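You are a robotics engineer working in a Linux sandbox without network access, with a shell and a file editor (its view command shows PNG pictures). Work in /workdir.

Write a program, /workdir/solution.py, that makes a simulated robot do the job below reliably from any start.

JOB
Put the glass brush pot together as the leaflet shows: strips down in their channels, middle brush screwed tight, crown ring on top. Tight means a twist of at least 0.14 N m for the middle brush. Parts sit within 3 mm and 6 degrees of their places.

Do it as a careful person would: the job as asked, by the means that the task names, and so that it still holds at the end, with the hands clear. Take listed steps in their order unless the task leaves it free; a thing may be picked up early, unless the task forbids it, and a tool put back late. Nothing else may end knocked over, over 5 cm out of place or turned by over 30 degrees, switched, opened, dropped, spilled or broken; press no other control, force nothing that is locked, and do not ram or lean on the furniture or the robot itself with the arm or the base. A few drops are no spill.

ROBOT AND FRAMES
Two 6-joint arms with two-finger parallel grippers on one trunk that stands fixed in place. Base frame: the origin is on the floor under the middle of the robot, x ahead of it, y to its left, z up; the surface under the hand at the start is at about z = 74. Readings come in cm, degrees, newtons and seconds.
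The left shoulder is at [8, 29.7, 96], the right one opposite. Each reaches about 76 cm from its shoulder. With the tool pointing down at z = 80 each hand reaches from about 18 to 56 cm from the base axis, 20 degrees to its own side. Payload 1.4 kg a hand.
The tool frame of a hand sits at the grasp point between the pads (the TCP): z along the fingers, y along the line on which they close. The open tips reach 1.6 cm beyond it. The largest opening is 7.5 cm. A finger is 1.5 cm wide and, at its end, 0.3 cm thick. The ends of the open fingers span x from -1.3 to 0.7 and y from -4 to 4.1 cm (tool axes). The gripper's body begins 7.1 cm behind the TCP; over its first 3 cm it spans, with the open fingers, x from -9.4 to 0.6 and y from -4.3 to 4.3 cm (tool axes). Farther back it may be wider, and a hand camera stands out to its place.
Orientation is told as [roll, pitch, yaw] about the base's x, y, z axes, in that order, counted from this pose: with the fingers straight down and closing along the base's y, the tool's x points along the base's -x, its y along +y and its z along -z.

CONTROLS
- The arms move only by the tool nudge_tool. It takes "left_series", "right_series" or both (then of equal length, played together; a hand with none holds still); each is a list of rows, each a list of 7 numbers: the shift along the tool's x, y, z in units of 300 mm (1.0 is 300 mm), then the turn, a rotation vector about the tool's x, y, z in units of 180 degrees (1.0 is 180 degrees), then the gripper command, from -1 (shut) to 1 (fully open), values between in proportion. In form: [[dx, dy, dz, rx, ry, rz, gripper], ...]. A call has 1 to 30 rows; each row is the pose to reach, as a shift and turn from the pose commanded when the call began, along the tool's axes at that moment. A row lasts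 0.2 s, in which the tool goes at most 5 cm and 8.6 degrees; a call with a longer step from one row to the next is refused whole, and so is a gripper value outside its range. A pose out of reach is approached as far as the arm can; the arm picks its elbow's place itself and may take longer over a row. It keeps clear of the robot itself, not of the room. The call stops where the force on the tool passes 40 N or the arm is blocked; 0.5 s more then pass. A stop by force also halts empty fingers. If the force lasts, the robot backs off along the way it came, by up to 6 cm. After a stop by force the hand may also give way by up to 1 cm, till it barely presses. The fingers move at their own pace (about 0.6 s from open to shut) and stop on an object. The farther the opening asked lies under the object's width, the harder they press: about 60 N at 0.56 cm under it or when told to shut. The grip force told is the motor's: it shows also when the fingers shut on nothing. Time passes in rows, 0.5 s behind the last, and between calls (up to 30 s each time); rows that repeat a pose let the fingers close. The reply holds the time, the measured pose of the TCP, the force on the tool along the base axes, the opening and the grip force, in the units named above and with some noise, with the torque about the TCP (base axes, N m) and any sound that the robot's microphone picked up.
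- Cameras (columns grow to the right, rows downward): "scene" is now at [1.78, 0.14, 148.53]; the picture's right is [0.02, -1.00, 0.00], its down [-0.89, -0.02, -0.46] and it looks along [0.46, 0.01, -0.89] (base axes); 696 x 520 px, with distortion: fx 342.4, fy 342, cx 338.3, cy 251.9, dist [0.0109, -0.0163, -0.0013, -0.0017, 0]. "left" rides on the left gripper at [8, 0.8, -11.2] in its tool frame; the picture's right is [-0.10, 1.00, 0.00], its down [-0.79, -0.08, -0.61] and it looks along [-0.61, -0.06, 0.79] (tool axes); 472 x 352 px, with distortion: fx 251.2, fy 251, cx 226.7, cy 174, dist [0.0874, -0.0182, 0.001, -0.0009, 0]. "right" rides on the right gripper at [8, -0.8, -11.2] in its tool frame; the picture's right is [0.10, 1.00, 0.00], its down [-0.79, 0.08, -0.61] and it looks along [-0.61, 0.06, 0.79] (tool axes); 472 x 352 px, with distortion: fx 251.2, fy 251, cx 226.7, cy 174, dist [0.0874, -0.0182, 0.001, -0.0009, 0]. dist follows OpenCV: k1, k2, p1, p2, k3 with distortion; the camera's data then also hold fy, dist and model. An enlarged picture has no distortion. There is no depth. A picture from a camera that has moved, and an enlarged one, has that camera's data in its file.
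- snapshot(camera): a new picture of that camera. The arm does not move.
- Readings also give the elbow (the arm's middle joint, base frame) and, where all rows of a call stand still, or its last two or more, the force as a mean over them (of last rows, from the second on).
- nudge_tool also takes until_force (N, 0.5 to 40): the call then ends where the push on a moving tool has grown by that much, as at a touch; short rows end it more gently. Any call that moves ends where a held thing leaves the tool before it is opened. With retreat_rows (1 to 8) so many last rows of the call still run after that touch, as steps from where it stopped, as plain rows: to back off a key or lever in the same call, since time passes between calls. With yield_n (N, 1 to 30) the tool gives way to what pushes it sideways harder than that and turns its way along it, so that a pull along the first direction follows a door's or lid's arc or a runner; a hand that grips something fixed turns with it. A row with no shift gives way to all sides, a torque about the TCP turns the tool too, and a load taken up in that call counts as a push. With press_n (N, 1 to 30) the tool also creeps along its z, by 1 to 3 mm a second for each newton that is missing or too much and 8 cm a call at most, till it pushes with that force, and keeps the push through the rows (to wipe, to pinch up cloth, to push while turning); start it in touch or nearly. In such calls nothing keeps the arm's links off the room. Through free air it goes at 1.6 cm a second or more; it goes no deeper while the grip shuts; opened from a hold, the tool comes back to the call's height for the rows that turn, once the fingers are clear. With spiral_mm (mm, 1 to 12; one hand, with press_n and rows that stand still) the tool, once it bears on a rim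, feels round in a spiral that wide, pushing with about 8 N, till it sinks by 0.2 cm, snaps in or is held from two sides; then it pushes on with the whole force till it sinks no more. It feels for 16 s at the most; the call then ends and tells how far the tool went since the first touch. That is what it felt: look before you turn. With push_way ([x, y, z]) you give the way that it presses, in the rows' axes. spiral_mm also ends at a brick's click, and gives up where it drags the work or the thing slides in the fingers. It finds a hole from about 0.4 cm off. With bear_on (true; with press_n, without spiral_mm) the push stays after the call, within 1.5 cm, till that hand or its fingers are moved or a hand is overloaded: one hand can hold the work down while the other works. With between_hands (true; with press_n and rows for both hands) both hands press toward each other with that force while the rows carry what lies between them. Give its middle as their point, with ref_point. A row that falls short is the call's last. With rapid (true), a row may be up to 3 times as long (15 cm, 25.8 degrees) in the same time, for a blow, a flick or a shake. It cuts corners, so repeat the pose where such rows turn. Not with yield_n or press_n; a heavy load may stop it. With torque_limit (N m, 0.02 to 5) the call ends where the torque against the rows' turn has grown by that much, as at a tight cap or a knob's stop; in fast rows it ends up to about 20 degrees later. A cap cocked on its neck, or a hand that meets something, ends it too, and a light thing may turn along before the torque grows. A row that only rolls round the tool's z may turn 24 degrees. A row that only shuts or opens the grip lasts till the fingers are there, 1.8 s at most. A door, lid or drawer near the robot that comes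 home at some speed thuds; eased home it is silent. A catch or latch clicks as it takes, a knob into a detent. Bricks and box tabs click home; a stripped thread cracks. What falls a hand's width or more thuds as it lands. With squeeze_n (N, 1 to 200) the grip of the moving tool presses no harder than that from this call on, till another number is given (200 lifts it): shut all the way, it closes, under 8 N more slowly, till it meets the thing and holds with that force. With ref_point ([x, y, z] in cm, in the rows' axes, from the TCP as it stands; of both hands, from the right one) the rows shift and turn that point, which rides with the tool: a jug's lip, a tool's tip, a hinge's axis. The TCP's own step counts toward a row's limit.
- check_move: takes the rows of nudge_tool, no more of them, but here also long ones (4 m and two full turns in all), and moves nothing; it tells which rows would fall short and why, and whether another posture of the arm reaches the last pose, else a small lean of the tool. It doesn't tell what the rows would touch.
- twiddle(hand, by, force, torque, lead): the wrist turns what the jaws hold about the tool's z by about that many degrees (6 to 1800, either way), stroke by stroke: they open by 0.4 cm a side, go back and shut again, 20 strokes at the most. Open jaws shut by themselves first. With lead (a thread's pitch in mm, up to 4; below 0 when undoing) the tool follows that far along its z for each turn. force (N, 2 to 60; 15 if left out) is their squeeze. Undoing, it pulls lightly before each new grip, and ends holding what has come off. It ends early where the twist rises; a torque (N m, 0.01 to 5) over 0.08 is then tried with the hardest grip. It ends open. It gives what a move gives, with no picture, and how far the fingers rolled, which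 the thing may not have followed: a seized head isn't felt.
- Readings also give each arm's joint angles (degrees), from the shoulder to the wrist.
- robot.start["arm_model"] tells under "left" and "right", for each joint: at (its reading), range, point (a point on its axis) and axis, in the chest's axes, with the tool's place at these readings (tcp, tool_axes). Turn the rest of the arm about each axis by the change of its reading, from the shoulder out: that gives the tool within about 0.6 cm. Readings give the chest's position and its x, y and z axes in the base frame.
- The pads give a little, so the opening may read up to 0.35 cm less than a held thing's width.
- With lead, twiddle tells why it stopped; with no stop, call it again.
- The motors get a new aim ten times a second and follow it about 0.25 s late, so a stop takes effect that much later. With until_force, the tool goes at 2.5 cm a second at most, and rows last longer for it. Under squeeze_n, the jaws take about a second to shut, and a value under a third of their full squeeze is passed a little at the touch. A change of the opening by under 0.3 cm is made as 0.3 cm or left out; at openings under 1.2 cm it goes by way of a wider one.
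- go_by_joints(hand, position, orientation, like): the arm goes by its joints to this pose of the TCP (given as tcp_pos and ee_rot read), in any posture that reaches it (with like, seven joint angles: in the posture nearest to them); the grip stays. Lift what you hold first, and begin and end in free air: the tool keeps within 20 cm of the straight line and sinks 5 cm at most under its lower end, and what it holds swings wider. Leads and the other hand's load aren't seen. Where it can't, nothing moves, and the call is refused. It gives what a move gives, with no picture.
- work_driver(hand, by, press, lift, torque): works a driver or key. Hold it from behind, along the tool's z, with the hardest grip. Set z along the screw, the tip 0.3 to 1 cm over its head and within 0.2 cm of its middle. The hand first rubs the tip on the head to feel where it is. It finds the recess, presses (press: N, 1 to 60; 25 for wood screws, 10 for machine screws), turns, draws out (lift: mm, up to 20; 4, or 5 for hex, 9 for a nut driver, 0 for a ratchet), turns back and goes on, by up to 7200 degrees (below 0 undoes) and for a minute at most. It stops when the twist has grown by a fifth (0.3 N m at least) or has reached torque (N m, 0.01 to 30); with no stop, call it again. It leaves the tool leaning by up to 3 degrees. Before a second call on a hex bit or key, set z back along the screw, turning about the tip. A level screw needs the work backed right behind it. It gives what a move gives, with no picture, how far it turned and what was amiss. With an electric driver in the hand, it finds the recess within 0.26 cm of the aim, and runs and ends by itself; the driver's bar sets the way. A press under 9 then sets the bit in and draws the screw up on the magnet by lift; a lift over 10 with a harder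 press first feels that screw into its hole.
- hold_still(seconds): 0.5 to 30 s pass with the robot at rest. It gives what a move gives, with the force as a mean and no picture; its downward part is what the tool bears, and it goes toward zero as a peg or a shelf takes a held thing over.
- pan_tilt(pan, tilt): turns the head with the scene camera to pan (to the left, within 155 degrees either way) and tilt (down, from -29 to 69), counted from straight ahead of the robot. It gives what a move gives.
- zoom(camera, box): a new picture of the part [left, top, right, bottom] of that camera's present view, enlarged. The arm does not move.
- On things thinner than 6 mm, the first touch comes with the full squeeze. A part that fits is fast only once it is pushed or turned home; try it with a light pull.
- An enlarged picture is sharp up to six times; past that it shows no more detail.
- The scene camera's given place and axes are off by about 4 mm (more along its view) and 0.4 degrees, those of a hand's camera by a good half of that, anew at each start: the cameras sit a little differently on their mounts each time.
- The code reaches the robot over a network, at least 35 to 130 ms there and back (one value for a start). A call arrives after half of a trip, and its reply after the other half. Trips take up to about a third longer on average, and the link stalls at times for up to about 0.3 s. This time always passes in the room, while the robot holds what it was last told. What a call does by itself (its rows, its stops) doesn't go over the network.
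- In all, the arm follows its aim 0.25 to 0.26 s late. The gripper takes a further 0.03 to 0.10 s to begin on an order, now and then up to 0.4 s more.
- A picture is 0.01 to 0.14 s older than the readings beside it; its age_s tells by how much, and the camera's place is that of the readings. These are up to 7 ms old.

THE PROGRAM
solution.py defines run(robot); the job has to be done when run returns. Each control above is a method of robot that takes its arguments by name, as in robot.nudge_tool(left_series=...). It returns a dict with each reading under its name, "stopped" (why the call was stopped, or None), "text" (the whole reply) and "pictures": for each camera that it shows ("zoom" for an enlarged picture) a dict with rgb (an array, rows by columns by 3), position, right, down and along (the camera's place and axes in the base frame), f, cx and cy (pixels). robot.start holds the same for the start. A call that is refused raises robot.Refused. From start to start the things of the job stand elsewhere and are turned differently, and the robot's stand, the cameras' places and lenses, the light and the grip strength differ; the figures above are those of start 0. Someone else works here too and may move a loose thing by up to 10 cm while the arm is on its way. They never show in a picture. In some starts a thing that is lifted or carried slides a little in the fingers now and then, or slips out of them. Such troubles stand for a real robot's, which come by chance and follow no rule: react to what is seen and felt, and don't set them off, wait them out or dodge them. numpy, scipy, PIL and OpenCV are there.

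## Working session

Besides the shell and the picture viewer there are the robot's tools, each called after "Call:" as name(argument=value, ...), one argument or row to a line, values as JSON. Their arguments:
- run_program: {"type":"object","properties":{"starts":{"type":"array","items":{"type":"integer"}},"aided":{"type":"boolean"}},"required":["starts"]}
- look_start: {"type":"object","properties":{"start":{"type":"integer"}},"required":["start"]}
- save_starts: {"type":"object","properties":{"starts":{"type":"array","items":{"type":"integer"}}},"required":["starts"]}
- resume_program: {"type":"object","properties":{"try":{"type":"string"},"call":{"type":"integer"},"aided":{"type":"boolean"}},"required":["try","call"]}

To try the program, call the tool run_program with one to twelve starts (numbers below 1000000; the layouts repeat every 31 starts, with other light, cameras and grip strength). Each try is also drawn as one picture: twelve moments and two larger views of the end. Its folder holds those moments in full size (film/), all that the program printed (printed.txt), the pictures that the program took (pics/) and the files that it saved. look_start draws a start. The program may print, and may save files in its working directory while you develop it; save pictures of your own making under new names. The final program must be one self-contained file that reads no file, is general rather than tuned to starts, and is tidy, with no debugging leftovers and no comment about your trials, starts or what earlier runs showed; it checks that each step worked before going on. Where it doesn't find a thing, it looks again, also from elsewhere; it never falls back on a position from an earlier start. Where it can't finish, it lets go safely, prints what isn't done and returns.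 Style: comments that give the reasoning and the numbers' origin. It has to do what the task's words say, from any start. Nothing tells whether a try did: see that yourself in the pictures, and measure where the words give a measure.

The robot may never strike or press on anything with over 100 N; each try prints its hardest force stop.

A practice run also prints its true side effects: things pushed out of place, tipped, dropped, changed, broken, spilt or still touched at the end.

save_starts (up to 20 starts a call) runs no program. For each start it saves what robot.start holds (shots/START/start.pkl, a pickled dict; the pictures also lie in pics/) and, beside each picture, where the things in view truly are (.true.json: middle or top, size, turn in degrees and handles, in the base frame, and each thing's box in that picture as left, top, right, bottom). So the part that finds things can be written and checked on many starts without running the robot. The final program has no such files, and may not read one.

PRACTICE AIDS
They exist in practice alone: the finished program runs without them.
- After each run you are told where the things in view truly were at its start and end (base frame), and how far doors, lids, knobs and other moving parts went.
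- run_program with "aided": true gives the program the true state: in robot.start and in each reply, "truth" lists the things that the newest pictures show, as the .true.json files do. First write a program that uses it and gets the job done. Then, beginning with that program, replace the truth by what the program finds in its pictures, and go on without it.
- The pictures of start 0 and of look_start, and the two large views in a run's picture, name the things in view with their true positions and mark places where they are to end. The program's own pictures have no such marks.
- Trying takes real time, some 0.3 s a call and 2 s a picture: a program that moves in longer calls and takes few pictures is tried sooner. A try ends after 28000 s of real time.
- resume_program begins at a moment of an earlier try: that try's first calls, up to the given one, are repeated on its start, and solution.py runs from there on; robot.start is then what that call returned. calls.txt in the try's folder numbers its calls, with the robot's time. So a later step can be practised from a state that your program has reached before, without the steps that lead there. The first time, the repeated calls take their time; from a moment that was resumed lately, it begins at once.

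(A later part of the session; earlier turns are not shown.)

```bash
cd /workdir && cat src/e_rig.py
```

```text
# ---------------------------------------------------------------- what stands where

PLATE = Block((-20, -41, 60), (16.5, 41, 89.3))  # the robot's own, on which its arms stand
MAST = tube(-5, 5, 89, 160)


class Thing:
    """A part at a place."""

    def __init__(self, part, pose, doubt=0.0):
        self.part, self.pose = part, pose
        self.doubt = doubt   # 0 to 1: how poorly the pictures bore the pose out

    @property
    def blocks(self):
        return [block.at(self.pose) for block in self.part.blocks]

    @property
    def corners(self):
        return placed(self.pose, self.part.corners)


class Bench:
    """All that is known of the table."""

    def __init__(self):
        self.pot = None
        self.furniture = []  # trays and leaflet
        self.cloth = []      # blocks
        self.loose = []
        self.seated = []

    def blocks(self, without=None, loose=True):
        things = ([self.pot] if self.pot else []) + self.furniture + self.seated + self.loose * loose
        return [PLATE, MAST] + self.cloth + [b for thing in things if thing is not without for b in thing.blocks]

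    def known(self, part):
        return [thing for thing in self.loose if thing.part is part]

    def in_pot(self, thing):
        return length((placed(thing.pose, [thing.part.middle])[0] - self.pot.pose[:3, 3])[:2]) < 7.8

    def covered(self, picture, without=None):
        """The pixels in which nothing new is to be looked for."""
        bodies = [PLATE.corners(), self.pot.corners]
        for thing in self.furniture:
            bodies += [block.at(thing.pose).corners() for block in getattr(thing.part, "fittings", thing.part.blocks)]
        for thing in self.loose + self.seated:
            if thing is not without:
                bodies += [block.corners() for block in thing.blocks]
        return shadow(picture, bodies, 1) | picture.hidden()


# ---------------------------------------------------------------- moving and looking

class Rig:
    """The robot: its cameras, and the moves of its arms."""

    def __init__(self, robot, bench):
        self.robot, self.bench = robot, bench
        self.left, self.right = self.arms = Arm("left", robot.start), Arm("right", robot.start)
        self.lenses = robot.start["pictures"]
        self.balances = {name: white_balance(lens["rgb"]) for name, lens in self.lenses.items()}
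        self.head = camera_pose(self.lenses["scene"])
        self.random = np.random.default_rng(0)

    def other(self, arm):
        return self.right if arm is self.left else self.left

    def bodies(self, arms):
        return np.vstack([arm.balls(arm.joints, load=arm.load) for arm in arms])

    def picture(self, arm, points, margin):
        """An enlarged picture of the points, by the arm's camera or (arm is None) the head's."""
        name, pose = (arm.name, arm.camera(arm.joints, arm.play)) if arm else ("scene", self.head)
        lens = self.lenses[name]
        size = np.array(np.shape(lens["rgb"])[1::-1])
        local = placed(inverse(pose), points)
        depth = np.maximum(local[:, 2:], 3)
        flat = np.clip(np.vstack([local[:, :2] - margin, local[:, :2] + margin]) / np.vstack([depth, depth]), -1.1, 1.1)
        square = (flat ** 2).sum(1, keepdims=True)
        pixels = flat * (1 + lens["dist"][0] * square + lens["dist"][1] * square ** 2) * lens["f"]
        pixels = np.clip(pixels + (lens["cx"], lens["cy"]), 0, size)
        half = size * np.clip((np.ptp(pixels, axis=0) / size).max(), 1 / 6, 1) / 2
        middle = np.clip((pixels.min(0) + pixels.max(0)) / 2, half, size - half)
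        box = [int(value) for value in np.r_[middle - half, middle + half]]
        data = self.robot.zoom(camera=name, box=box)["pictures"]["zoom"]
        picture = Picture(data, pose, self.balances[name], np.vstack([a.balls(a.joints) for a in self.arms]))
        if arm:
            picture.joints, picture.play = arm.joints, arm.play
        return picture

    def send(self, arm, path, **options):
        """Follow a path of joint angles in one call, and tell why it stopped early, if it did."""
        if np.isnan(path).any():
            raise Setback("the way is out of reach")
        twists = to_twist(inverse(arm.as_read(arm.aim)) @ arm.as_read(np.asarray(path)))
        grip = 2 * arm.opening / OPEN - 1
        rows = [[*(twist[:3] / 30), *(twist[3:] / np.pi), grip] for twist in twists]
        try:
            reply = self.robot.nudge_tool(**{arm.name + "_series": np.round(rows, 6).tolist()}, **options)
        except self.robot.Refused as why:
            raise Setback(f"a move was refused ({why})") from why
        for each in self.arms:
            each.read(reply)
        # After a stop the robot takes back its command to where the hand is.
        arm.aim = arm.joints.copy() if reply["stopped"] else np.array(path[-1])
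        for each in self.arms:
            # Nothing that is held here is thinner than a strip's blade, 0.4.
            if each.part and each.gap < 0.2:
                part, each.part = each.part, None
                raise Setback(f"the {part.name} slipped out of the {each.name} hand")
        return reply["stopped"]

    def glide(self, arm, way, pace, **options):
        """Go along a way (joints for shares from 0 to 1), at most pace cm and twice as many degrees a row."""
        poses = arm.as_read(way(np.linspace(0, 1, 21)))
        cm, degrees = distance(poses[:-1], poses[1:])
        if np.isnan(cm).any():
            raise Setback("the way is out of reach")
        if pace > 4:
            options["rapid"] = True
        # The first and the last two rows are shorter, so that the soft arm doesn't swing.
        steps = np.r_[1 / 3, 2 / 3, np.ones(max(int(20 * max(cm.max(), degrees.max() / 2) / pace) - 1, 0)), 2 / 3, 1 / 3]
        path = way(np.cumsum(steps) / steps.sum())
        # A call takes 30 rows, and a rotation vector tells no more than half a turn.
        for piece in np.array_split(path, max(len(path) // 30, int(degrees.sum() / 170)) + 1):
            stopped = self.send(arm, piece, **options)
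            if stopped:
                return stopped
        return None

    def line(self, arm, tool, pace=2.0, **options):
        """Straight to a true pose of the tool, keeping up the lead that the command has over the joints."""
        start, lead = arm.links(arm.joints)[3], arm.aim - arm.joints
        return self.glide(arm, lambda shares: arm.solve(between(start, tool, shares)) + lead, pace, **options)

    def reach(self, arm, tool, tolerance, pace=2.0):
        """Go straight there, and then lead the soft joints on till the readings have arrived.

        The tolerance (cm) holds along the axes, and at the origin, of the held part or else of the tool.
        """
        stopped = self.line(arm, tool, pace)
        spot = arm.grasp if arm.part else np.eye(4)
        # Friction leaves some millimetres, and sag up to a centimetre; a hand that stays farther off has met something.
        for most in (2.0, 1.0, 0.7, 0.7, 0.7, 0.7):
            miss = to_twist(inverse(tool @ spot) @ arm.tool @ spot)
            if stopped or length(miss[:3]) > most:
                raise Setback(f"the {arm.name} arm is held back")
            if (abs(miss[:3]) < tolerance).all() and np.degrees(length(miss[3:])) < 1.0:
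                break
            stopped = self.steer(arm, tool)

    def steer(self, arm, tool):
        """Move the command on by most of what the readings lack: joints that stick and slip overshoot all of it."""
        return self.send(arm, [arm.aim + 0.7 * (arm.solve(tool, arm.play) - arm.joints)])

    def grip(self, arm, opening, **options):
        arm.opening = float(np.clip(opening, 0, OPEN))
        self.send(arm, [arm.aim], **options)

    def clearance(self, arm, joints, blocks):
        """For each posture, the least gap to the blocks, to the arm's own links and to the other arm."""
        balls = arm.balls(joints, max(arm.gap, arm.opening), arm.load)
        gaps = np.minimum(room(blocks, balls), own_gap(balls))
        return np.minimum(gaps, ball_gap(balls, self.bodies([self.other(arm)])))

    def travel(self, arm, goal, margin=2.5, blocks=None):
        """Go to a posture round all obstacles, in legs that are straight in the joints."""
        blocks = self.bench.blocks() if blocks is None else blocks
        for stop in self.route(arm, goal, margin, blocks):
            start = arm.aim.copy()
            stopped = self.glide(arm, lambda shares: start + np.outer(shares, stop - start), 4 if arm.part else 8)
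            if stopped:
                raise Setback(f"the {arm.name} arm was stopped on its way ({stopped})")
            # Where the robot bends a row round itself, its command parts from the aim without a word.
            # In free air the joints come to rest about the command, so they draw the aim back to it.
            arm.aim += 0.5 * (arm.joints - arm.aim)

    def route(self, arm, goal, margin, blocks):
        """The shortest way over a net of postures, whose legs are tested only when they are needed."""
        ends = np.array([arm.joints, goal])
        if abs(ends[0] - ends[1]).max() < 0.5:
            return []

        def gaps(joints):
            return self.clearance(arm, joints, blocks)

        # An end may lie nearer to things than the margin; the gap asked for then grows from there.
        end_gaps, end_tools = gaps(ends) - 0.15, arm.as_read(ends)

        def is_clear(joints):
            cm, degrees = distance(end_tools[:, None], arm.as_read(joints))
            return gaps(joints) >= np.minimum((end_gaps[:, None] + 0.12 * cm + 0.02 * degrees).min(0), margin)

        def leg_is_clear(a, b):
            return is_clear(np.linspace(a, b, int(abs(a - b) @ REACH_PER_DEGREE / 2.5) + 3)).all()

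        if leg_is_clear(*ends):
            return [goal]
        # The net grows, and at last half the margin has to do.
        for count, margin in ((40, margin), (150, margin), (100, margin / 2)):
            steps = self.random.normal(0, 4, (count, 1, 3)) + self.random.uniform(0, 16, (count, 1, 1)) * UP
            near = joints_for(inverse(arm.foot) @ shift(*np.moveaxis(steps, -1, 0)) @ end_tools).reshape(-1, 6)
            mixed = ends[0] + self.random.random((2 * count, 6)) * (ends[1] - ends[0])
            nodes = np.vstack([near, mixed + self.random.normal((0, -15, -10, 0, 0, 0), 22, mixed.shape)])
            nodes = nodes[joint_room(nodes) > 3]
            nodes = np.vstack([ends, nodes[is_clear(nodes)]])
            costs = length((nodes[:, None] - nodes) * REACH_PER_DEGREE) + 6
            costs[0, 1] = costs[1, 0] = np.inf
            passed = set()
            for _ in range(2 * count):
                before, way = dijkstra(costs, indices=1, return_predecessors=True)[1], [0]
                while way[-1] not in (1, -9999):
                    way.append(before[way[-1]])
                if way[-1] != 1:
                    break
                for a, b in zip(way, way[1:]):
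                    if (a, b) not in passed and not leg_is_clear(nodes[a], nodes[b]):
                        costs[a, b] = costs[b, a] = np.inf
                        break
                    passed.add((a, b))
                else:
                    return nodes[way[1:]]
        raise Setback(f"no free way for the {arm.name} arm")

    def park(self, margin=2.5, blocks=None):
        # The hand that is farther out on its own side goes first, and leaves room for the other.
        for arm in sorted(self.arms, key=lambda arm: -arm.side * arm.tool[Y, 3]):
            self.travel(arm, arm.parked, margin, blocks)

    def viewpoints(self, arm, points, cm, elevation):
        """Random postures from which the arm's camera sees most of the points past its own fingers.

        Gives the postures, the camera's places and the share of the points seen.
        """
        def draw(low, high):
            return self.random.uniform(low, high, 5000)

        cameras = (shift(*points.mean(0)) @ spin(Z, draw(0, 360)) @ spin(Y, 90 + draw(*elevation)) @ shift(z=-draw(*cm))
                   @ spin(Z, draw(0, 360)) @ spin(X, draw(-22, 0)) @ spin(Y, draw(-20, 20)))
        joints = arm.solve(cameras @ inverse(arm.mount))
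        reached = joint_room(joints) > 5
        joints, cameras = joints[reached], cameras[reached]
        local = placed(inverse(cameras), points)
        # The picture reaches 41 degrees to the sides and 33 up and down.
        seen = (abs(local[..., :2]) < local[..., 2:] * (0.82, 0.62)).all(-1)
        fingers = placed_balls(inverse(arm.mount), hand_balls(arm.gap))
        seen &= ~blocked(np.zeros(3), local.reshape(-1, 3), fingers).reshape(seen.shape)
        shares = seen.mean(1)
        good = shares > 0.75 * shares.max(initial=1e-3)
        return joints[good], cameras[good, :3, 3], shares[good]

    def go_to_best(self, arm, postures, scores, margin, blocks, in_view=None):
        """Go to the best posture that is in the clear and leaves the head its view of some points."""
        postures = postures[np.argsort(-scores)[:250]]
        postures = postures[self.clearance(arm, postures, blocks) > margin]
        if in_view is not None:
            hiding = [blocked(self.head[:3, 3], in_view, balls + [0, 0, 0, 0.5]).any() for balls in arm.balls(postures)]
            postures = postures[np.argsort(hiding, kind="stable")]
        for posture in postures[:3]:
            try:
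                self.route(arm, posture, margin, blocks)
            except Setback:
                continue
            return self.travel(arm, posture, margin, blocks)
        raise Setback(f"the {arm.name} camera finds no place to look from")
```

```bash
cd /workdir && cat src/f_survey.py
```

```text
# ---------------------------------------------------------------- calibrating and finding things

def area(near, far, right, left, top=TABLE + 4):
    return Block((near, right, TABLE), (far, left, top))


# All that the arms can reach of the table, and its two halves, which overlap by a strip's length.
TABLE_AREA, LEFT_AREA, RIGHT_AREA = area(15, 100, -68, 64), area(15, 80, -14, 64), area(15, 76, -68, 2)
# Until all things are known, the arms stay above the tallest of them, the brush on its peg.
UNEXPLORED = area(15, 100, -75, 70, top=TABLE + 14)
# Spreads of a grasp in the tool's axes: as it comes out of a pick (a part pivots most easily about
# the line on which the fingers close), once it has been measured, and after it has slid.
GRIPPED, MEASURED, SLID = spread(0.4, (2.5, 6, 2.5)), spread(0.08, 0.6), spread((1.0, 0.4, 1.0), (4, 20, 4))


def largest_patch(mask):
    count, labels, stats, _ = cv2.connectedComponentsWithStats(cv2.morphologyEx(np.uint8(mask), cv2.MORPH_OPEN, np.ones((3, 3))))
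    if count < 2:
        return np.zeros((0, 2))
    return np.argwhere(labels == 1 + stats[1:, cv2.CC_STAT_AREA].argmax())[:, ::-1]


class Surveyor:
    """Fills the bench with what the cameras find."""

    def __init__(self, rig):
        self.rig, self.bench = rig, rig.bench
        self.overviews = {}          # the head's last picture of each half of the table
        self.correction = np.eye(4)  # takes the watching camera from its reckoned pose to its true one

    def settle_in(self):
        """Find the pot and the furniture, and calibrate the head's camera and both arms on the pot."""
        rig = self.rig
        rig.park(blocks=[PLATE, MAST, UNEXPLORED])
        for pan, tilt in ((0, 58), (15, 50), (-15, 64)):
            rig.robot.pan_tilt(pan=pan, tilt=tilt)
            rig.head = camera_pose(rig.robot.snapshot(camera="scene")["pictures"]["scene"])
            found = self.find_pot(spread((1, 1, 0.5), (0.6, 0.6, 8)))
            if found:
                break
        else:
            raise Setback("the pot isn't to be seen")
        # The pot stands level at a known height, and that corrects the camera's given pose.
        correction = turn_onto(found.pose[:3, 2], UP, rig.head[:3, 3])
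        correction[Z, 3] += Pot.RIM - (correction @ found.pose)[Z, 3]
        rig.head = correction @ rig.head
        self.bench.pot, self.bench.furniture = Thing(POT, correction @ found.pose), []
        self.find_furniture()
        for arm in rig.arms:
            self.calibrate(arm)

    def find_pot(self, covariance, least=0.75):
        """Fit the rim where the largest teal patch is; None unless this share of it is borne out."""
        wide = self.rig.picture(None, TABLE_AREA.corners(), 0)
        patch = largest_patch(wide.map(tealness) > 0.5)
        if len(patch) < 500:
            return None
        x, y, _ = wide.at_height(patch.mean(0), Pot.RIM + Pot.FLOOR / 2)
        rough = shift(x, y, Pot.RIM)
        close = self.rig.picture(None, placed(rough, POT.rim), 2.0)
        found = max((fit(POT, [close], rough @ spin(Z, turn), covariance, 1.0) for turn in range(0, 60, 12)),
                    key=lambda found: found.share)
        return found if found.share > least else None

    def rim_picture(self, camera, margin):
        picture = self.rig.picture(camera, placed(self.bench.pot.pose, POT.rim), margin)
        picture.blockers = np.vstack([self.rig.bodies(self.rig.arms)] + [
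            placed_balls(thing.pose, thing.part.balls) for thing in self.bench.seated + self.bench.loose])
        return picture

    def pot_now(self, share):
        """Where the head sees the pot, if this share of its rim is near its known pose. A hidden rim tells of no change."""
        pot = self.bench.pot.pose
        found = fit(POT, [self.rim_picture(None, 2.0)], pot, spread((0.3, 0.3, 0.01), (0.02, 0.02, 3)), 0.5)
        return pot if found.tried < 150 else found.pose if found.share > share else None

    def check_pot(self):
        """Hands and parts hide more of the rim than their models say; a pot that is elsewhere gives next to no match."""
        pot = self.pot_now(0.2)
        if pot is None or distance(pot, self.bench.pot.pose)[0] > 0.3:
            raise Setback("the pot has been moved")

    def follow_pot(self):
        """The pot is loose too: note where it stands now, with all that it holds."""
        bench, pose = self.bench, self.pot_now(0.55)
        if pose is None:
            found = self.find_pot(spread((1, 1, 0.01), (0.02, 0.02, 8)), 0.45)
            if not found:
                return
            pose = min(found.pose @ spin(Z, np.arange(0, 360, 60)), key=lambda pose: distance(pose, bench.pot.pose)[1])
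        # Less than this is the scatter of the fit.
        if np.any(np.array(distance(pose, bench.pot.pose)) > (0.08, 0.7)):
            change = pose @ inverse(bench.pot.pose)
            for thing in [bench.pot] + bench.seated:
                thing.pose = change @ thing.pose

    def find_furniture(self):
        bench = self.bench
        wide = self.rig.picture(None, TABLE_AREA.corners(), 0)
        x, y, _ = bench.pot.pose[:3, 3]
        behind = shadow(wide, [area(x + 10, x + 45, y - 30, y + 30, TABLE + 20).corners()])
        poses = Evidence(LEAFLET, [wide], [bench.covered(wide)]).hunt(behind, TABLE, 1000, 12)
        bench.furniture += [Thing(LEAFLET, pose) for pose in poses[:1]]
        for tray, side in ((STRIP_TRAY, area(22, 75, y + 10, 55)), (RING_TRAY, area(22, 75, -62, y - 10))):
            picture = self.rig.picture(None, side.corners(), 3)
            unknown = bench.covered(picture) | (picture.map(redness) > 0.5)
            for pose in Evidence(tray, [picture], [unknown]).hunt(shadow(picture, [side.corners()]), TABLE, 1500, 20)[:1]:
                bench.furniture.append(Thing(tray, fit(tray, [picture], pose, spread((1, 1, 0.02), (0.05, 0.05, 3)), 0.8).pose))
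        cloth = largest_patch((wide.map(blueness) > 0.5) & shadow(wide, [TABLE_AREA.corners()]))
        if len(cloth) > 500:
            # A heap: low at its hem, and about 9 cm high from 5 cm farther in.
            low, high = np.percentile(wide.at_height(cloth, TABLE + 1.5)[:, :2], (1.5, 98.5), axis=0)
            bench.cloth = [area(low[X] + inset, high[X] - inset, low[Y] + inset, high[Y] - inset, TABLE + height)
                           for inset, height in ((1, 2), (3, 5), (6, 9))]

    def calibrate(self, arm):
        """Look at the pot from five postures, each unlike the earlier ones."""
        rig, pot = self.rig, self.bench.pot
        blocks = self.bench.blocks() + [UNEXPLORED]
        visited, arm.sightings, arm.errors = [], [], 0 * arm.errors
        while len(arm.sightings) < 5:
            if len(visited) == 10:
                raise Setback(f"the {arm.name} camera doesn't make out the pot")
            postures, _, shares = rig.viewpoints(arm, placed(pot.pose, POT.rim), (24, 40), (38, 80))
            # The first looks are the most uncertain: they keep farther off and take in more.
            early = len(arm.sightings) < 2
            scores = 100 * shares - length(postures - arm.joints) / 3
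            if visited:
                scores += length((postures[:, None] - np.array(visited)) * (1, 1, 1, 1, 1, 0.6)).min(1)
            rig.go_to_best(arm, postures, scores, 5.0 if early else 3.5, blocks)
            visited.append(arm.joints)
            picture = rig.picture(arm, pot.corners, 5.0) if early else self.rim_picture(arm, 2.5)
            # A pot that is shifted now would pass for an error of the arm.
            self.check_pot()
            self.sight_pot(arm, picture)
        rig.travel(arm, arm.parked, blocks=blocks)
        self.check_pot()

    def sight_pot(self, arm, picture):
        """Fit the pot in a hand camera's picture. That calibrates the arm, and tells the camera's true pose."""
        pot, known = self.bench.pot.pose, len(arm.sightings)
        expected = pot
        if known < 2:
            patch = largest_patch(picture.map(tealness) > 0.5)
            outline = np.argwhere(shadow(picture, [self.bench.pot.corners]))[:, ::-1]
            if len(patch) < 500 or len(outline) < 500:
                return None
            expected = turn_onto(*unit(picture.rays([outline.mean(0), patch.mean(0)])), picture.eye) @ pot
        cm, degrees = (1.0, 3.0) if known < 3 else (0.5, 1.5) if known < 5 else (0.25, 0.7)
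        found = search(POT, [picture], expected, spread(cm, degrees), 1.2 * cm, 25, 0.8)
        if found.share < 0.65 or found.count < 100:
            return None
        arm.calibrate(picture, pot, found.pose, found.covariance)
        return pot @ inverse(found.pose) @ picture.pose

    def update(self, part, count):
        """See to it that the bench knows where this many loose parts of the kind lie, or as many as are seen."""
        for side in (LEFT_AREA, RIGHT_AREA)[::1 if part is STRIP else -1]:
            for _ in range(2):
                self.rig.park()
                wide = self.rig.picture(None, side.corners(), 0)
                # Other parts that have gone from their places are found again too: they are obstacles.
                for other in self.forget(wide, side) - {part}:
                    self.gather(other, other.count, None, wide, side)
                anything = self.gather(part, count, None, wide, side)
                if len(self.bench.known(part)) >= count:
                    return
                if not anything:
                    break
        if not self.bench.known(part):
            self.scout(part)

    def forget(self, wide, side):
        """Drop the things at which the picture has changed by more than a square cm, and tell their kinds."""
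        before, self.overviews[side] = self.overviews.get(side, wide), wide
        plain, kinds = ~(wide.hidden() | before.hidden()), set()
        for thing in list(self.bench.loose):
            skin = thing.part.skins[0]
            changed = (abs(wide.map(skin.colour) - before.map(skin.colour)) > 0.6) & plain
            inside = shadow(wide, [block.corners() for block in thing.blocks])
            if (changed & inside).sum() > max(1, 0.02 * skin.area) * wide.scale(thing.pose[:3, 3]) ** 2:
                self.bench.loose.remove(thing)
                kinds.add(thing.part)
        return kinds

    def scout(self, part):
        """The plate, the pot and the cloth hide some of the table from the head: go over it with the hands' cameras."""
        rig = self.rig
        x, y, _ = self.bench.pot.pose[:3, 3]
        spots = [(26, 28), (x + 12, y + 8), (26, 0), (62, 36), (40, 52), (x + 10, y - 16), (26, -28), (50, -46)]
        for x, y in sorted(spots, key=lambda spot: (spot[1] < -5) == (part is STRIP)):
            arm, patch = rig.left if y > -5 else rig.right, area(x - 14, x + 14, y - 16, y + 16)
            rig.travel(rig.other(arm), rig.other(arm).parked)
            postures, eyes, shares = rig.viewpoints(arm, patch.corners(), (32, 48), (40, 90))
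            rig.go_to_best(arm, postures, 40 * shares - length(eyes[:, :2] - (x, y)), 2.0, self.bench.blocks() + [UNEXPLORED])
            self.gather(part, 1, arm, rig.picture(arm, patch.corners(), 6), TABLE_AREA)
            if self.bench.known(part):
                return

    def gather(self, part, count, camera, wide, side):
        """Examine all that looks like the part in a wide picture; tell whether there was anything."""
        where, covered = shadow(wide, [side.corners()]), self.bench.covered(wide)
        suspects = []
        while len(self.bench.known(part)) + len(suspects) < count:
            evidence = Evidence(part, [wide], [covered])
            poses = evidence.hunt(where, part.floor)
            if not poses or evidence.likeness(poses[0][None])[0] < part.faint:
                break
            rough = Thing(part, poses[0])
            covered = covered | shadow(wide, [block.corners() for block in rough.blocks], 1)
            suspects.append((rough, self.rig.picture(camera, rough.corners, 3.0)))
        for rough, first in suspects:
            self.examine(rough, first)
        return bool(suspects)

    def examine(self, rough, first):
        """One picture leaves depth and slant open, and a strip's ends look alike: look from other sides too."""
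        rig, bench, part = self.rig, self.bench, rough.part
        middle = placed(rough.pose, [part.middle])[0]
        arm = rig.left if middle[Y] > -3 else rig.right
        points = placed(rough.pose, np.vstack([part.balls[::3, :3], part.corners[::4]]))
        pictures, best = [first], None
        for _ in range(2):
            postures, eyes, shares = rig.viewpoints(arm, points, (28, 42), (35, 85))
            earlier = unit(np.array([picture.eye for picture in pictures]) - middle)
            apart = np.degrees(np.arccos(np.minimum(unit(eyes - middle) @ earlier.T, 1))).min(1)
            sights = np.linspace(middle, eyes, 12, axis=1)[:, 1:]
            open_view = room(bench.blocks(), np.concatenate([sights, np.zeros_like(sights[..., :1])], -1))
            scores = (60 * shares - abs(apart - 45) / 2 + 6 * np.minimum(open_view, 1.5) - length(eyes - middle) / 2
                      - abs(postures - arm.joints) @ REACH_PER_DEGREE / 15)
            rig.go_to_best(arm, postures, scores, 2.0, bench.blocks() + [UNEXPLORED])
            pictures.append(rig.picture(arm, rough.corners, 4.0))
            found = self.locate(rough, pictures)
            if found and (best is None or found.share > best.share):
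                best = found
            if best and best.share > 0.8 * part.clear:
                break
        if best:
            # The hand's camera knows best where things lie for that hand; nothing lies below the table.
            pose = best.seen[1]
            pose = shift(z=max(TABLE - placed(pose, part.corners)[:, Z].min(), 0)) @ pose
            bench.loose.append(Thing(part, pose, doubt=ramp(best.share / part.clear, 0.8, 0.3)))

    def locate(self, rough, pictures):
        part = rough.part
        evidence = Evidence(part, pictures, [self.bench.covered(picture) for picture in pictures])
        poses = evidence.hunt(shadow(pictures[0], [rough.corners]), part.floor)
        found = evidence.judge(poses, spread(0.5, (5, 5, 15)), 0.3) if poses else None
        return found if found and found.likeness > part.faint and found.share > 0.3 * part.clear else None

    def recognise(self, part, pictures, expected, covariance, without=None, slack=0.01):
        """Find a part again near where it is expected."""
        others = [block.corners() for thing in self.bench.loose + self.bench.seated
                  if thing.part is part and thing is not without for block in thing.blocks]
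        evidence = Evidence(part, pictures, [picture.hidden() | shadow(picture, others) for picture in pictures])
        poses = [expected] + evidence.around(expected, covariance)[:3]
        return evidence.judge(poses, covariance, slack, expected)

    def watch(self, arm, seat, unlike=None):
        """Take the other hand's camera to where it sees, from the side, how the arm's part meets the pot."""
        rig, part, watcher = self.rig, arm.part, self.rig.other(arm)
        entry = seat[:3, 3] + part.entry * UP
        body = part.balls[np.linspace(0, len(part.balls) - 1, 8).astype(int), :3]
        marks = np.vstack([placed(arm.tool @ arm.grasp, body), placed(self.bench.pot.pose, POT.rim[::2]), [entry] * 3])
        postures, eyes, shares = rig.viewpoints(watcher, marks, (22, 38), part.watched_from)
        holder, sights = arm.balls(arm.joints), unit(eyes - entry)
        scores = np.array([-40 * blocked(eye, marks, holder).mean() for eye in eyes]) + 60 * shares
        scores -= length(eyes - entry) / 3
        if unlike is not None:
            scores += 40 * np.minimum(length(np.cross(sights, unit(unlike - entry))), 0.85)
        elif part is STRIP:
            # Across the head's line of sight, and above all along the blade, where the slot is narrow.
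            # Rather from the bristles' side: at a grazing angle the blade's back shines and loses its colour.
            inward = sights @ seat[:3, X]
            scores += 10 * length(np.cross(sights, unit(rig.head[:3, 3] - entry))) - 25 * (inward - 0.15) ** 2
            scores -= 6 * (abs(inward + 0.17) < 0.2)
        for thing in self.bench.seated:
            scores -= 4 * np.maximum(2.5 - length(np.cross(placed(thing.pose, [(0, 0, 12.2)]) - entry, sights)), 0)
        # The holder's arm needs room on its way down too.
        lowered = arm.balls(arm.solve(shift(z=-part.entry / 2) @ arm.tool @ shift(z=-STANDOFF / 2)))
        scores -= 20 * np.maximum(5 - ball_gap(watcher.balls(postures), lowered), 0)
        # Where the pot isn't made out, the calibrated arm still tells the camera's pose to about 0.2 cm.
        # That is enough for all but the strips.
        self.correction = np.eye(4)
        for _ in range(2 if part is STRIP else 1):
            rig.go_to_best(watcher, postures, scores, 2.5, self.bench.blocks())
            picture = self.rim_picture(watcher, 1.5)
            true = self.sight_pot(watcher, picture)
            if true is not None:
                self.correction = true @ inverse(watcher.camera(watcher.joints, watcher.play))
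                return
            scores -= 30 * (length(eyes - picture.eye) < 10)

    def at_pot(self, camera, points):
        """A picture of what stands over the pot, by the watching hand or (camera is None) by the head."""
        picture = self.rig.picture(camera, points[points[:, Z] > Pot.RIM - 6], 2.0)
        picture.lowest = Pot.RIM
        if camera:
            picture.pose = self.correction @ picture.pose
        return picture

    def see_held(self, arm, doubts, earlier=()):
        """Find the arm's part over the pot; what that differs from the readings is put down to the grasp.

        The doubts are the spreads of the grasp to try in turn. Earlier pictures count too if the arm hasn't moved.
        """
        part, expected = arm.part, arm.tool @ arm.grasp
        pictures = [self.at_pot(camera, placed(expected, part.balls[:, :3])) for camera in (self.rig.other(arm), None)]
        for doubt in doubts:
            found = self.recognise(part, pictures + list(earlier), expected, carried(doubt, inverse(arm.grasp)))
            if found.share > 0.55 * part.clear:
                arm.grasp = inverse(arm.tool) @ found.pose
                return found, pictures[0]
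        raise Setback(f"the {part.name} isn't where the hand should hold it")

    def measure_grasp(self, arm, seat):
        """Look from two sides at the part that hovers over a seat: with the head or, where the hand hides it, twice."""
        self.watch(arm, seat)
        grasp = arm.grasp
        found, first = self.see_held(arm, (GRIPPED, SLID))
        # The brush's frayed outline tells too little from above, however much of it is seen.
        if found.counts[1] < 25 or arm.part is BRUSH:
            self.watch(arm, seat, unlike=first.eye)
            arm.grasp = between(grasp, arm.grasp, 0.5)
            self.see_held(arm, (GRIPPED, SLID), [first])

    def find_seated(self, part):
        """Ask the head which seats hold a part; one that sticks out or lies askew counts as loose."""
        rig, bench = self.rig, self.bench
        rig.park()
        self.follow_pot()
        picture = self.at_pot(None, placed(bench.pot.pose, tube(0, 7, 0, 4).corners()))
        bench.seated = [thing for thing in bench.seated if thing.part is not part]
        bench.loose = [thing for thing in bench.loose if not bench.in_pot(thing)]
        free = []
        for index, seat in enumerate(bench.pot.pose @ part.seats[:part.count]):
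            found = search(part, [picture], seat, part.leeway, 0.5, 15, 0.85 * part.clear)
            miss = inverse(seat) @ found.pose
            if found.share < 0.6 * part.clear or found.count < 15:
                free.append(index)
            elif length(miss[:2, 3]) < 0.3 and abs(miss[Z, 3]) < part.proud and miss[Z, Z] > np.cos(np.radians(4)):
                bench.seated.append(Thing(part, found.pose))
            else:
                free.append(index)
                bench.loose.append(Thing(part, found.pose))
        return free
```

```bash
cd /workdir && cat dev/t_brush.py dev/fake.py dev/wrap.py; cat mk.sh
```

```text
import sys
__name__='x';exec(open('/workdir/dev/fake.py').read())
def job_at(r,part,k=0):
    job=mkjob(r);e=[e for e in logs(r) if e['kind']=='choose' and e['part']==part][k];d=e['bench'];b=job.bench;th=lambda l:[Thing(globals()[n],p) for n,p in l]
    b.pot=Thing(POT,d['pot']);b.loose=th(d['loose']);b.seated=th(d['seated']);job.planner.mishaps=e['mishaps']
    for a,s in zip(job.rig.arms,e['arms']): a.errors=s['errors']
    return job
if len(sys.argv)>1 and sys.argv[0].endswith('t_brush.py'):
  for r in sys.argv[1:]:
    job=job_at(r,'BRUSH');p=job.planner;t=job.bench.known(BRUSH)[0];g=BRUSH.grips
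    _print(r,t.pose[:3,3],t.pose[:3,2],[(_name(f.part),f.pose[:2,3]) for f in job.bench.furniture])
    for arm in job.rig.arms:
        s,h=p.picks(arm,t,g);o=p.all_places(arm,BRUSH).max(0)
        for k in range(len(s)):
            if s[k]>-np.inf or (arm.name=='right' and o[k]>-np.inf): _print('  ',arm.name,_gname(g.poses[k],3),'pick %.1f place %.1f'%(s[k],o[k]))
"""Offline stand-in: ideal kinematics, vision stubbed. usage: fake.py run..."""
import os,sys,glob,pickle
os.makedirs('/tmp/fake',exist_ok=True)
for f in sorted(glob.glob('/workdir/src/[a-z]_*.py'))+['/workdir/dev/wrap.py']: exec(compile(open(f).read(),f,'exec'))
os.chdir('/tmp/fake')
_print=__import__('builtins').print
def say(*a): 
    if VERBOSE or str(a[0]).startswith(('SETB','Trace','RES','PRINT','LAY')): _print(f'[{_STATE["calls"]} t{_STATE["t"]:.0f} c{_time.process_time()-_C0:.0f}]',*a)
def keep(*a,**k): pass
VERBOSE='-v' in sys.argv
class Fake:
    class Refused(Exception): pass
    def __init__(s):
        s.start=pickle.load(open('/workdir/shots/0/start.pkl','rb'));s.t=0;s.width={'left':0,'right':0}
        s.pose={n:frame(Rotation.from_euler('xyz',s.start[n+'_ee_rot'],degrees=True).as_matrix(),s.start[n+'_tcp_pos'])@TOOL_DOWN for n in('left','right')};s.gap={'left':7.5,'right':7.5}
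    def reply(s):
        r=dict(t=s.t,stopped=None,text='',pictures={})
        for n,p in s.pose.items():
            r.update({n+'_tcp_pos':p[:3,3],n+'_ee_rot':Rotation.from_matrix((p@TOOL_DOWN)[:3,:3]).as_euler('xyz',degrees=True),n+'_contact_force':[0,0,0],n+'_wrist_torque':[0,0,0],n+'_finger_gap':s.gap[n]})
        return r
    def nudge_tool(s,**k):
        for n in('left','right'):
            rows=k.get(n+'_series')
            if rows:
                rows=np.array(rows);assert len(rows)<=30 and np.isfinite(rows).all()
                P=s.pose[n]@from_twist(np.c_[rows[:,:3]*30,rows[:,3:6]*np.pi]);Q=np.concatenate([s.pose[n][None],P])
                cm,dg=distance(Q[:-1],Q[1:]);m=3 if k.get('rapid') else 1
                assert cm.max()<=5*m and dg.max()<=8.6*m,(cm,dg)
                s.pose[n]=P[-1];s.gap[n]=max(3.75*(rows[-1,6]+1),s.width[n]);s.t+=.2*len(rows)+.6
        r=s.reply()
        if 'torque_limit' in k:
            s.turns=getattr(s,'turns',0)+1
            if s.turns>2:
                for n in('left','right'):
                    if k.get(n+'_series'): s.pose[n]=Q[1]
                r=s.reply();r['stopped']='torque'
        return r
    def hold_still(s,**k): return s.reply()
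    def zoom(s,camera,box):
        return dict(text='',pictures={'zoom':dict(rgb=np.zeros((20,20,3),np.uint8),f=100,cx=10,cy=10)})
class _F:
    def __init__(s,p): s.pose=p;s.seen=[p,p];s.share=1;s.likeness=30;s.count=100;s.counts=[50,np.random.randint(60)];s.covariance=np.eye(6)*1e-4;s.merit=40
Surveyor.recognise=lambda self,part,pictures,expected,*a,**k:_F(expected)
Surveyor.sight_pot=lambda self,arm,picture:picture.pose
Surveyor.update=lambda self,part,count:self.rig.park()
_lay=Job.lay_down
def _lay2(self):
    arm=self.holder;part,g=arm.part,arm.grasp;lg=Job.let_go;got=[]
    def l2(s,a,*k): got.append(a.tool@g);lg(s,a,*k)
    Job.let_go=l2
    try: _lay(self)
    finally: Job.let_go=lg
    t=Thing(part,got[0]);t.pose=shift(z=TABLE-t.corners[:,2].min())@t.pose;self.bench.loose.append(t);say('LAID',placed(t.pose,[part.middle])[0],t.pose[:3,2])
Job.lay_down=_lay2
_sw=Job.sweep
def _sw2(self,thing,arm,start,end):
    _sw(self,thing,arm,start,end);thing.pose=shift(*(end-start)[:3,3]*5/6)@thing.pose;self.bench.loose.append(thing)
Job.sweep=_sw2
Surveyor.settle_in=lambda self:None
Surveyor.pot_now=lambda self,sh:self.bench.pot.pose
def _fs(self,part):
    self.rig.park();return [i for i,s in enumerate(self.bench.pot.pose@part.seats[:part.count]) if not any(t.part is part and length(t.pose[:3,3]-s[:3,3])<1 for t in self.bench.seated)]
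Surveyor.find_seated=_fs
@_hook(Job,'close_on')
def _(old,self,arm,tool,width,sq): self.rig.robot._r.width[arm.name]=width[1] if width[0]==width[1] else 0.35;return old(self,arm,tool,width,sq)
def logs(path):
    out=[]
    with open(f'/workdir/runs/{path}/log.pkl','rb') as f:
        while True:
            try: out.append(pickle.load(f))
            except EOFError: return out
def mkjob(r):
    L=logs(r);e=[e for e in L if e['kind'] in('end','choose')][0];d=e['bench'];job=Job(_Proxy(Fake()));b=job.bench;th=lambda l:[Thing(globals()[n],p) for n,p in l]
    b.pot=Thing(POT,d['pot']);b.furniture=th(d['furniture']);b.cloth=[Block(*c) for c in d['cloth']];b.loose=th(d['loose']);job.rig.head=e['head']
    if r[:3]<='012':
        for t in [b.pot]+b.loose: t.pose=shift(z=.25)@t.pose
    for t in b.loose: t.pose=shift(z=max(0,TABLE-t.corners[:,2].min()))@t.pose
    job.rig.park(blocks=[PLATE,MAST,UNEXPLORED]);return job
if __name__=='__main__':
  for r in [a for a in sys.argv[1:] if a[0]!='-']:
    job=mkjob(r)
    try: job.do()
    except Exception: say(traceback.format_exc())
    say('RESULT',r,len(job.bench.seated))

# ---- development wrapper
import pickle, time as _time, traceback
np.set_printoptions(precision=2,suppress=True,linewidth=200)
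_LOG=[];_T0=_time.time();_C0=_time.process_time();_STATE={'calls':0,'truth':None,'t':0,'pics':0}
def say(*a):
    line=f'[{_STATE["calls"]} t{_STATE["t"]:.0f} r{_time.time()-_T0:.0f} c{_time.process_time()-_C0:.0f}] '+' '.join(f'{x:.2f}' if isinstance(x,(float,np.floating)) else str(x) for x in a)
    open('trace.txt','a').write(line+'\n')
def _pack(p): return dict(rgb=p.raw,f=p.focal,cx=p.centre[0],cy=p.centre[1],pose=p.pose.copy(),balance=p.balance,blockers=p.blockers,joints=p.joints,play=p.play,n=p.n)
_pinit=Picture.__init__
def _init(self,data,pose,balance,blockers):
    _pinit(self,data,pose,balance,blockers);self.raw=cv2.imencode('.jpg',np.asarray(data['rgb']),[cv2.IMWRITE_JPEG_QUALITY,98,cv2.IMWRITE_JPEG_SAMPLING_FACTOR,cv2.IMWRITE_JPEG_SAMPLING_FACTOR_444])[1];self.balance=balance;self.n=_STATE['calls']
Picture.__init__=_init
def keep(kind,**kw):
    with open('log.pkl','ab') as f: pickle.dump(dict(kind=kind,n=_STATE['calls'],truth=_STATE['truth'],**kw),f)
class _Proxy:
    def __init__(s,r): s._r=r;s.start=r.start;s.Refused=r.Refused
    def __getattr__(s,name):
        f=getattr(s._r,name)
        def g(**kw):
            r=f(**kw);_STATE['calls']+=1;_STATE['t']=r.get('t',_STATE['t'])
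            if r.get('truth'): _STATE['truth']=r['truth']
            extra=[l for l in r['text'].split('\n') if l.strip() and l.split(':')[0] not in r and 'allow a turn' not in l and 'pics/' not in l and not l.startswith(('chest','head pan'))]
            if name not in('zoom','snapshot') and (r.get('stopped') or extra): say('   !',name,r.get('stopped'),' | '.join(extra)[:300])
            _STATE['last']=r
            return r
        return g
def _things(ts): return [(_name(t.part),t.pose.copy()) for t in ts]
def _name(p): return [k for k in('POT','STRIP','BRUSH','RING','LEAFLET','STRIP_TRAY','RING_TRAY') if globals()[k] is p][0]
def _bench(b): return dict(pot=b.pot.pose,furniture=_things(b.furniture),cloth=[(c.low,c.high) for c in b.cloth],loose=_things(b.loose),seated=_things(b.seated))
def _state(rig): return dict(bench=_bench(rig.bench),head=rig.head,arms=[dict(errors=a.errors,joints=a.joints,aim=a.aim,gap=a.gap,opening=a.opening,grasp=a.grasp,part=a.part and _name(a.part),mount=a.mount,play=a.play) for a in rig.arms])
def _hook(cls,name):
    def deco(f):
        old=getattr(cls,name)
        setattr(cls,name,lambda self,*a,**k:f(old,self,*a,**k))
    return deco
def _tw(a,b):
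    t=to_twist(inverse(a)@b);return f'{t[:3]} {np.degrees(t[3:]).round(1)}'
def _gname(p,w): return 'w%.1f z%.1f lean%.0f'%(w,placed(p,[(0,0,.9)])[0,2],np.degrees(np.arccos(-p[2,2])))
@_hook(Arm,'calibrate')
def _(old,self,picture,pot,seen,cov):
    old(self,picture,pot,seen,cov)
    keep('cal',arm=self.name,sighting=self.sightings[-1],pot=pot)
    if len(self.sightings)>4: say('cal',self.name,len(self.sightings),'before',_tw(pot,seen),'after',_tw(pot,self.camera(picture.joints,picture.play)@inverse(picture.pose)@seen))
@_hook(Surveyor,'locate')
def _(old,self,rough,pictures):
    f=old(self,rough,pictures)
    keep('locate',part=_name(rough.part),rough=rough.pose,pictures=[_pack(p) for p in pictures],bench=_bench(self.bench),pose=f and f.pose,seen=f and f.seen)
    say('located',_name(rough.part),*([None] if f is None else (placed(f.pose,[rough.part.middle])[0],'z',f.pose[:3,2],'x',f.pose[:3,0],'share',f.share,'like',f.likeness)))
    return f
@_hook(Surveyor,'recognise')
def _(old,self,part,pictures,expected,covariance,*a,**k):
    f=old(self,part,pictures,expected,covariance,*a,**k)
    keep('recognise',part=_name(part),expected=expected,covariance=covariance,pictures=[_pack(p) for p in pictures],pose=f.pose,seen=f.seen,**_state(self.rig))
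    say('  recog',_name(part),_tw(expected,f.pose),'share',f.share,f.counts,'like',f.likeness,'sd',np.sqrt(np.diag(f.covariance))[:3])
    return f
@_hook(Rig,'send')
def _(old,self,arm,path,**k):
    aim,q=arm.aim.copy(),arm.joints.copy();s=old(self,arm,path,**k)
    keep('send',arm=arm.name,aim0=aim,q0=q,path=np.array(path),q=arm.joints.copy(),force=arm.force,torque=arm.torque,gap=arm.gap,opening=arm.opening,stopped=s,options=k,held=bool(arm.part),t=_STATE['t'])
    return s
@_hook(Rig,'reach')
def _(old,self,arm,tool,*a,**k):
    n=_STATE['calls'];_STATE['miss']=[]
    try: return old(self,arm,tool,*a,**k)
    finally: say('  reach',arm.name,_STATE['calls']-n,'calls, off',(arm.tool-tool)[:3,3],distance(arm.tool,tool)[1],'F',arm.force,'misses',_STATE['miss'])
@_hook(Job,'take')
def _(old,self,hold,thing,rough=False):
    say('TAKE','ROUGH roll %.0f'%np.degrees(np.arctan2(hold.pose[1,1],hold.pose[0,1])) if rough else '',hold.arm.name,_name(thing.part),placed(thing.pose,[thing.part.middle])[0],_gname(hold.pose,hold.width),'open',hold.opening,'q',hold.arm.solve(thing.pose@hold.pose).round())
    keep('take',hold=hold.pose,pose=thing.pose,**_state(self.rig))
    old(self,hold,thing,rough);say('  gap',hold.arm.gap)
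    if rough: self.rig.picture(hold.arm,thing.corners,2.0)
@_hook(Job,'enter')
def _(old,self,arm,entry):
    _STATE['entry']=entry
    try: r=old(self,arm,entry);say('  ENTERED' if r else '  MISSED');return r
    finally: _STATE['entry']=None
@_hook(Rig,'steer')
def _(old,self,arm,tool):
    spot=arm.grasp if arm.part else np.eye(4);_STATE.setdefault('miss',[]).append(round(float(distance(tool@spot,arm.tool@spot)[0]),2))
    r=old(self,arm,tool)
    if _STATE.get('entry') is not None: say('    step',(inverse(_STATE['entry'])@arm.tool@arm.grasp)[:3,3])
    return r
@_hook(Planner,'choose')
def _(old,self,part,free):
    keep('choose',part=_name(part),free=list(free),mishaps=list(self.mishaps),**_state(self.rig));return old(self,part,free)
@_hook(Surveyor,'sight_pot')
def _(old,self,arm,picture):
    r=old(self,arm,picture)
    if r is None: say('  POT NOT SEEN',arm.name);keep('nopot',pictures=[_pack(picture)],**_state(self.rig))
    return r
def _tr(word):
    return [{k:v for k,v in t.items() if k not in('box','size','boxes')} for t in (_STATE['truth'] or []) if word in str(t.get('name',t))]

def _b(word): return [(t['centre'],t['yaw'],t['tilt']) for t in (_STATE['truth'] or []) if word in t['name']]
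def _terr(rig,part,pose):
    T=[t for t in (_STATE['truth'] or []) if part.name in t['name']];P=[t for t in (_STATE['truth'] or []) if t['name']=='brush pot']
    if not T or not P: return ''
    c=placed(pose,[part.middle])[0];c[:2]+=np.array(P[0]['centre'][:2])-rig.bench.pot.pose[:2,3]
    return min((c-t['centre'] for t in T),key=length)
@_hook(Surveyor,'see_held')
def _(old,self,arm,*a):
    r=old(self,arm,*a);say('  held off seat',_tw(_STATE['seat'],r[0].pose),'vs truth',_terr(self.rig,arm.part,r[0].pose));return r
@_hook(Job,'put_in')
def _(old,self,arm,seat,release):
    say('LINE UP',arm.name,seat[:3,3],'q',arm.solve(shift(z=arm.part.entry)@seat@inverse(arm.grasp)).round())
    _STATE['seat']=shift(z=arm.part.entry)@seat;old(self,arm,seat,release);say('  released at',release)
_search=search
def search(model,pictures,expected,*a):
    f=_search(model,pictures,expected,*a)
    if model is not POT:
        _STATE.setdefault('seats',[]).append('%.2f/%d/%.2f'%(f.share,f.count,(inverse(expected)@f.pose)[2,3]));_STATE['seatpic']=pictures[0]
    return f
@_hook(Surveyor,'find_seated')
def _(old,self,part):
    _STATE['seats']=[];r=old(self,part);say('SEATS',part.name,r,*_STATE['seats']);keep('seats',part=_name(part),pictures=[_pack(_STATE['seatpic'])],**_state(self.rig));return r
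@_hook(Job,'lay_down')
def _(old,self): say('LAY DOWN');return old(self)
_print=print
def print(*a): say('PRINT',*a);_print(*a)
_run=run
def run(robot):
    try: _run(_Proxy(robot))
    except Exception: say(traceback.format_exc());raise
    finally: say('done')
@_hook(Surveyor,'pot_now')
def _(old,self,sh):
    global fit
    _fit=fit;got=[]
    def f2(*a,**k): got.append(_fit(*a,**k));return got[-1]
    fit=f2
    try: r=old(self,sh)
    finally: fit=_fit
    say('  pot now',_tw(self.bench.pot.pose,got[0].pose),'share',got[0].share,'tried',got[0].tried);return r

@_hook(Job,'sweep')
def _(old,self,thing,arm,start,end):
    say('SWEEP',arm.name,placed(thing.pose,[STRIP.middle])[0],'z',thing.pose[:3,2],'tip',placed(inverse(thing.pose)@start,[(0,0,1.6)])[0],'way',(end-start)[:3,3],'dir',start[:3,2],'q',arm.solve(start).round())
    old(self,thing,arm,start,end)
#!/bin/bash
cat src/[a-z]_*.py "$@" > solution.py; python -c "import solution"
```

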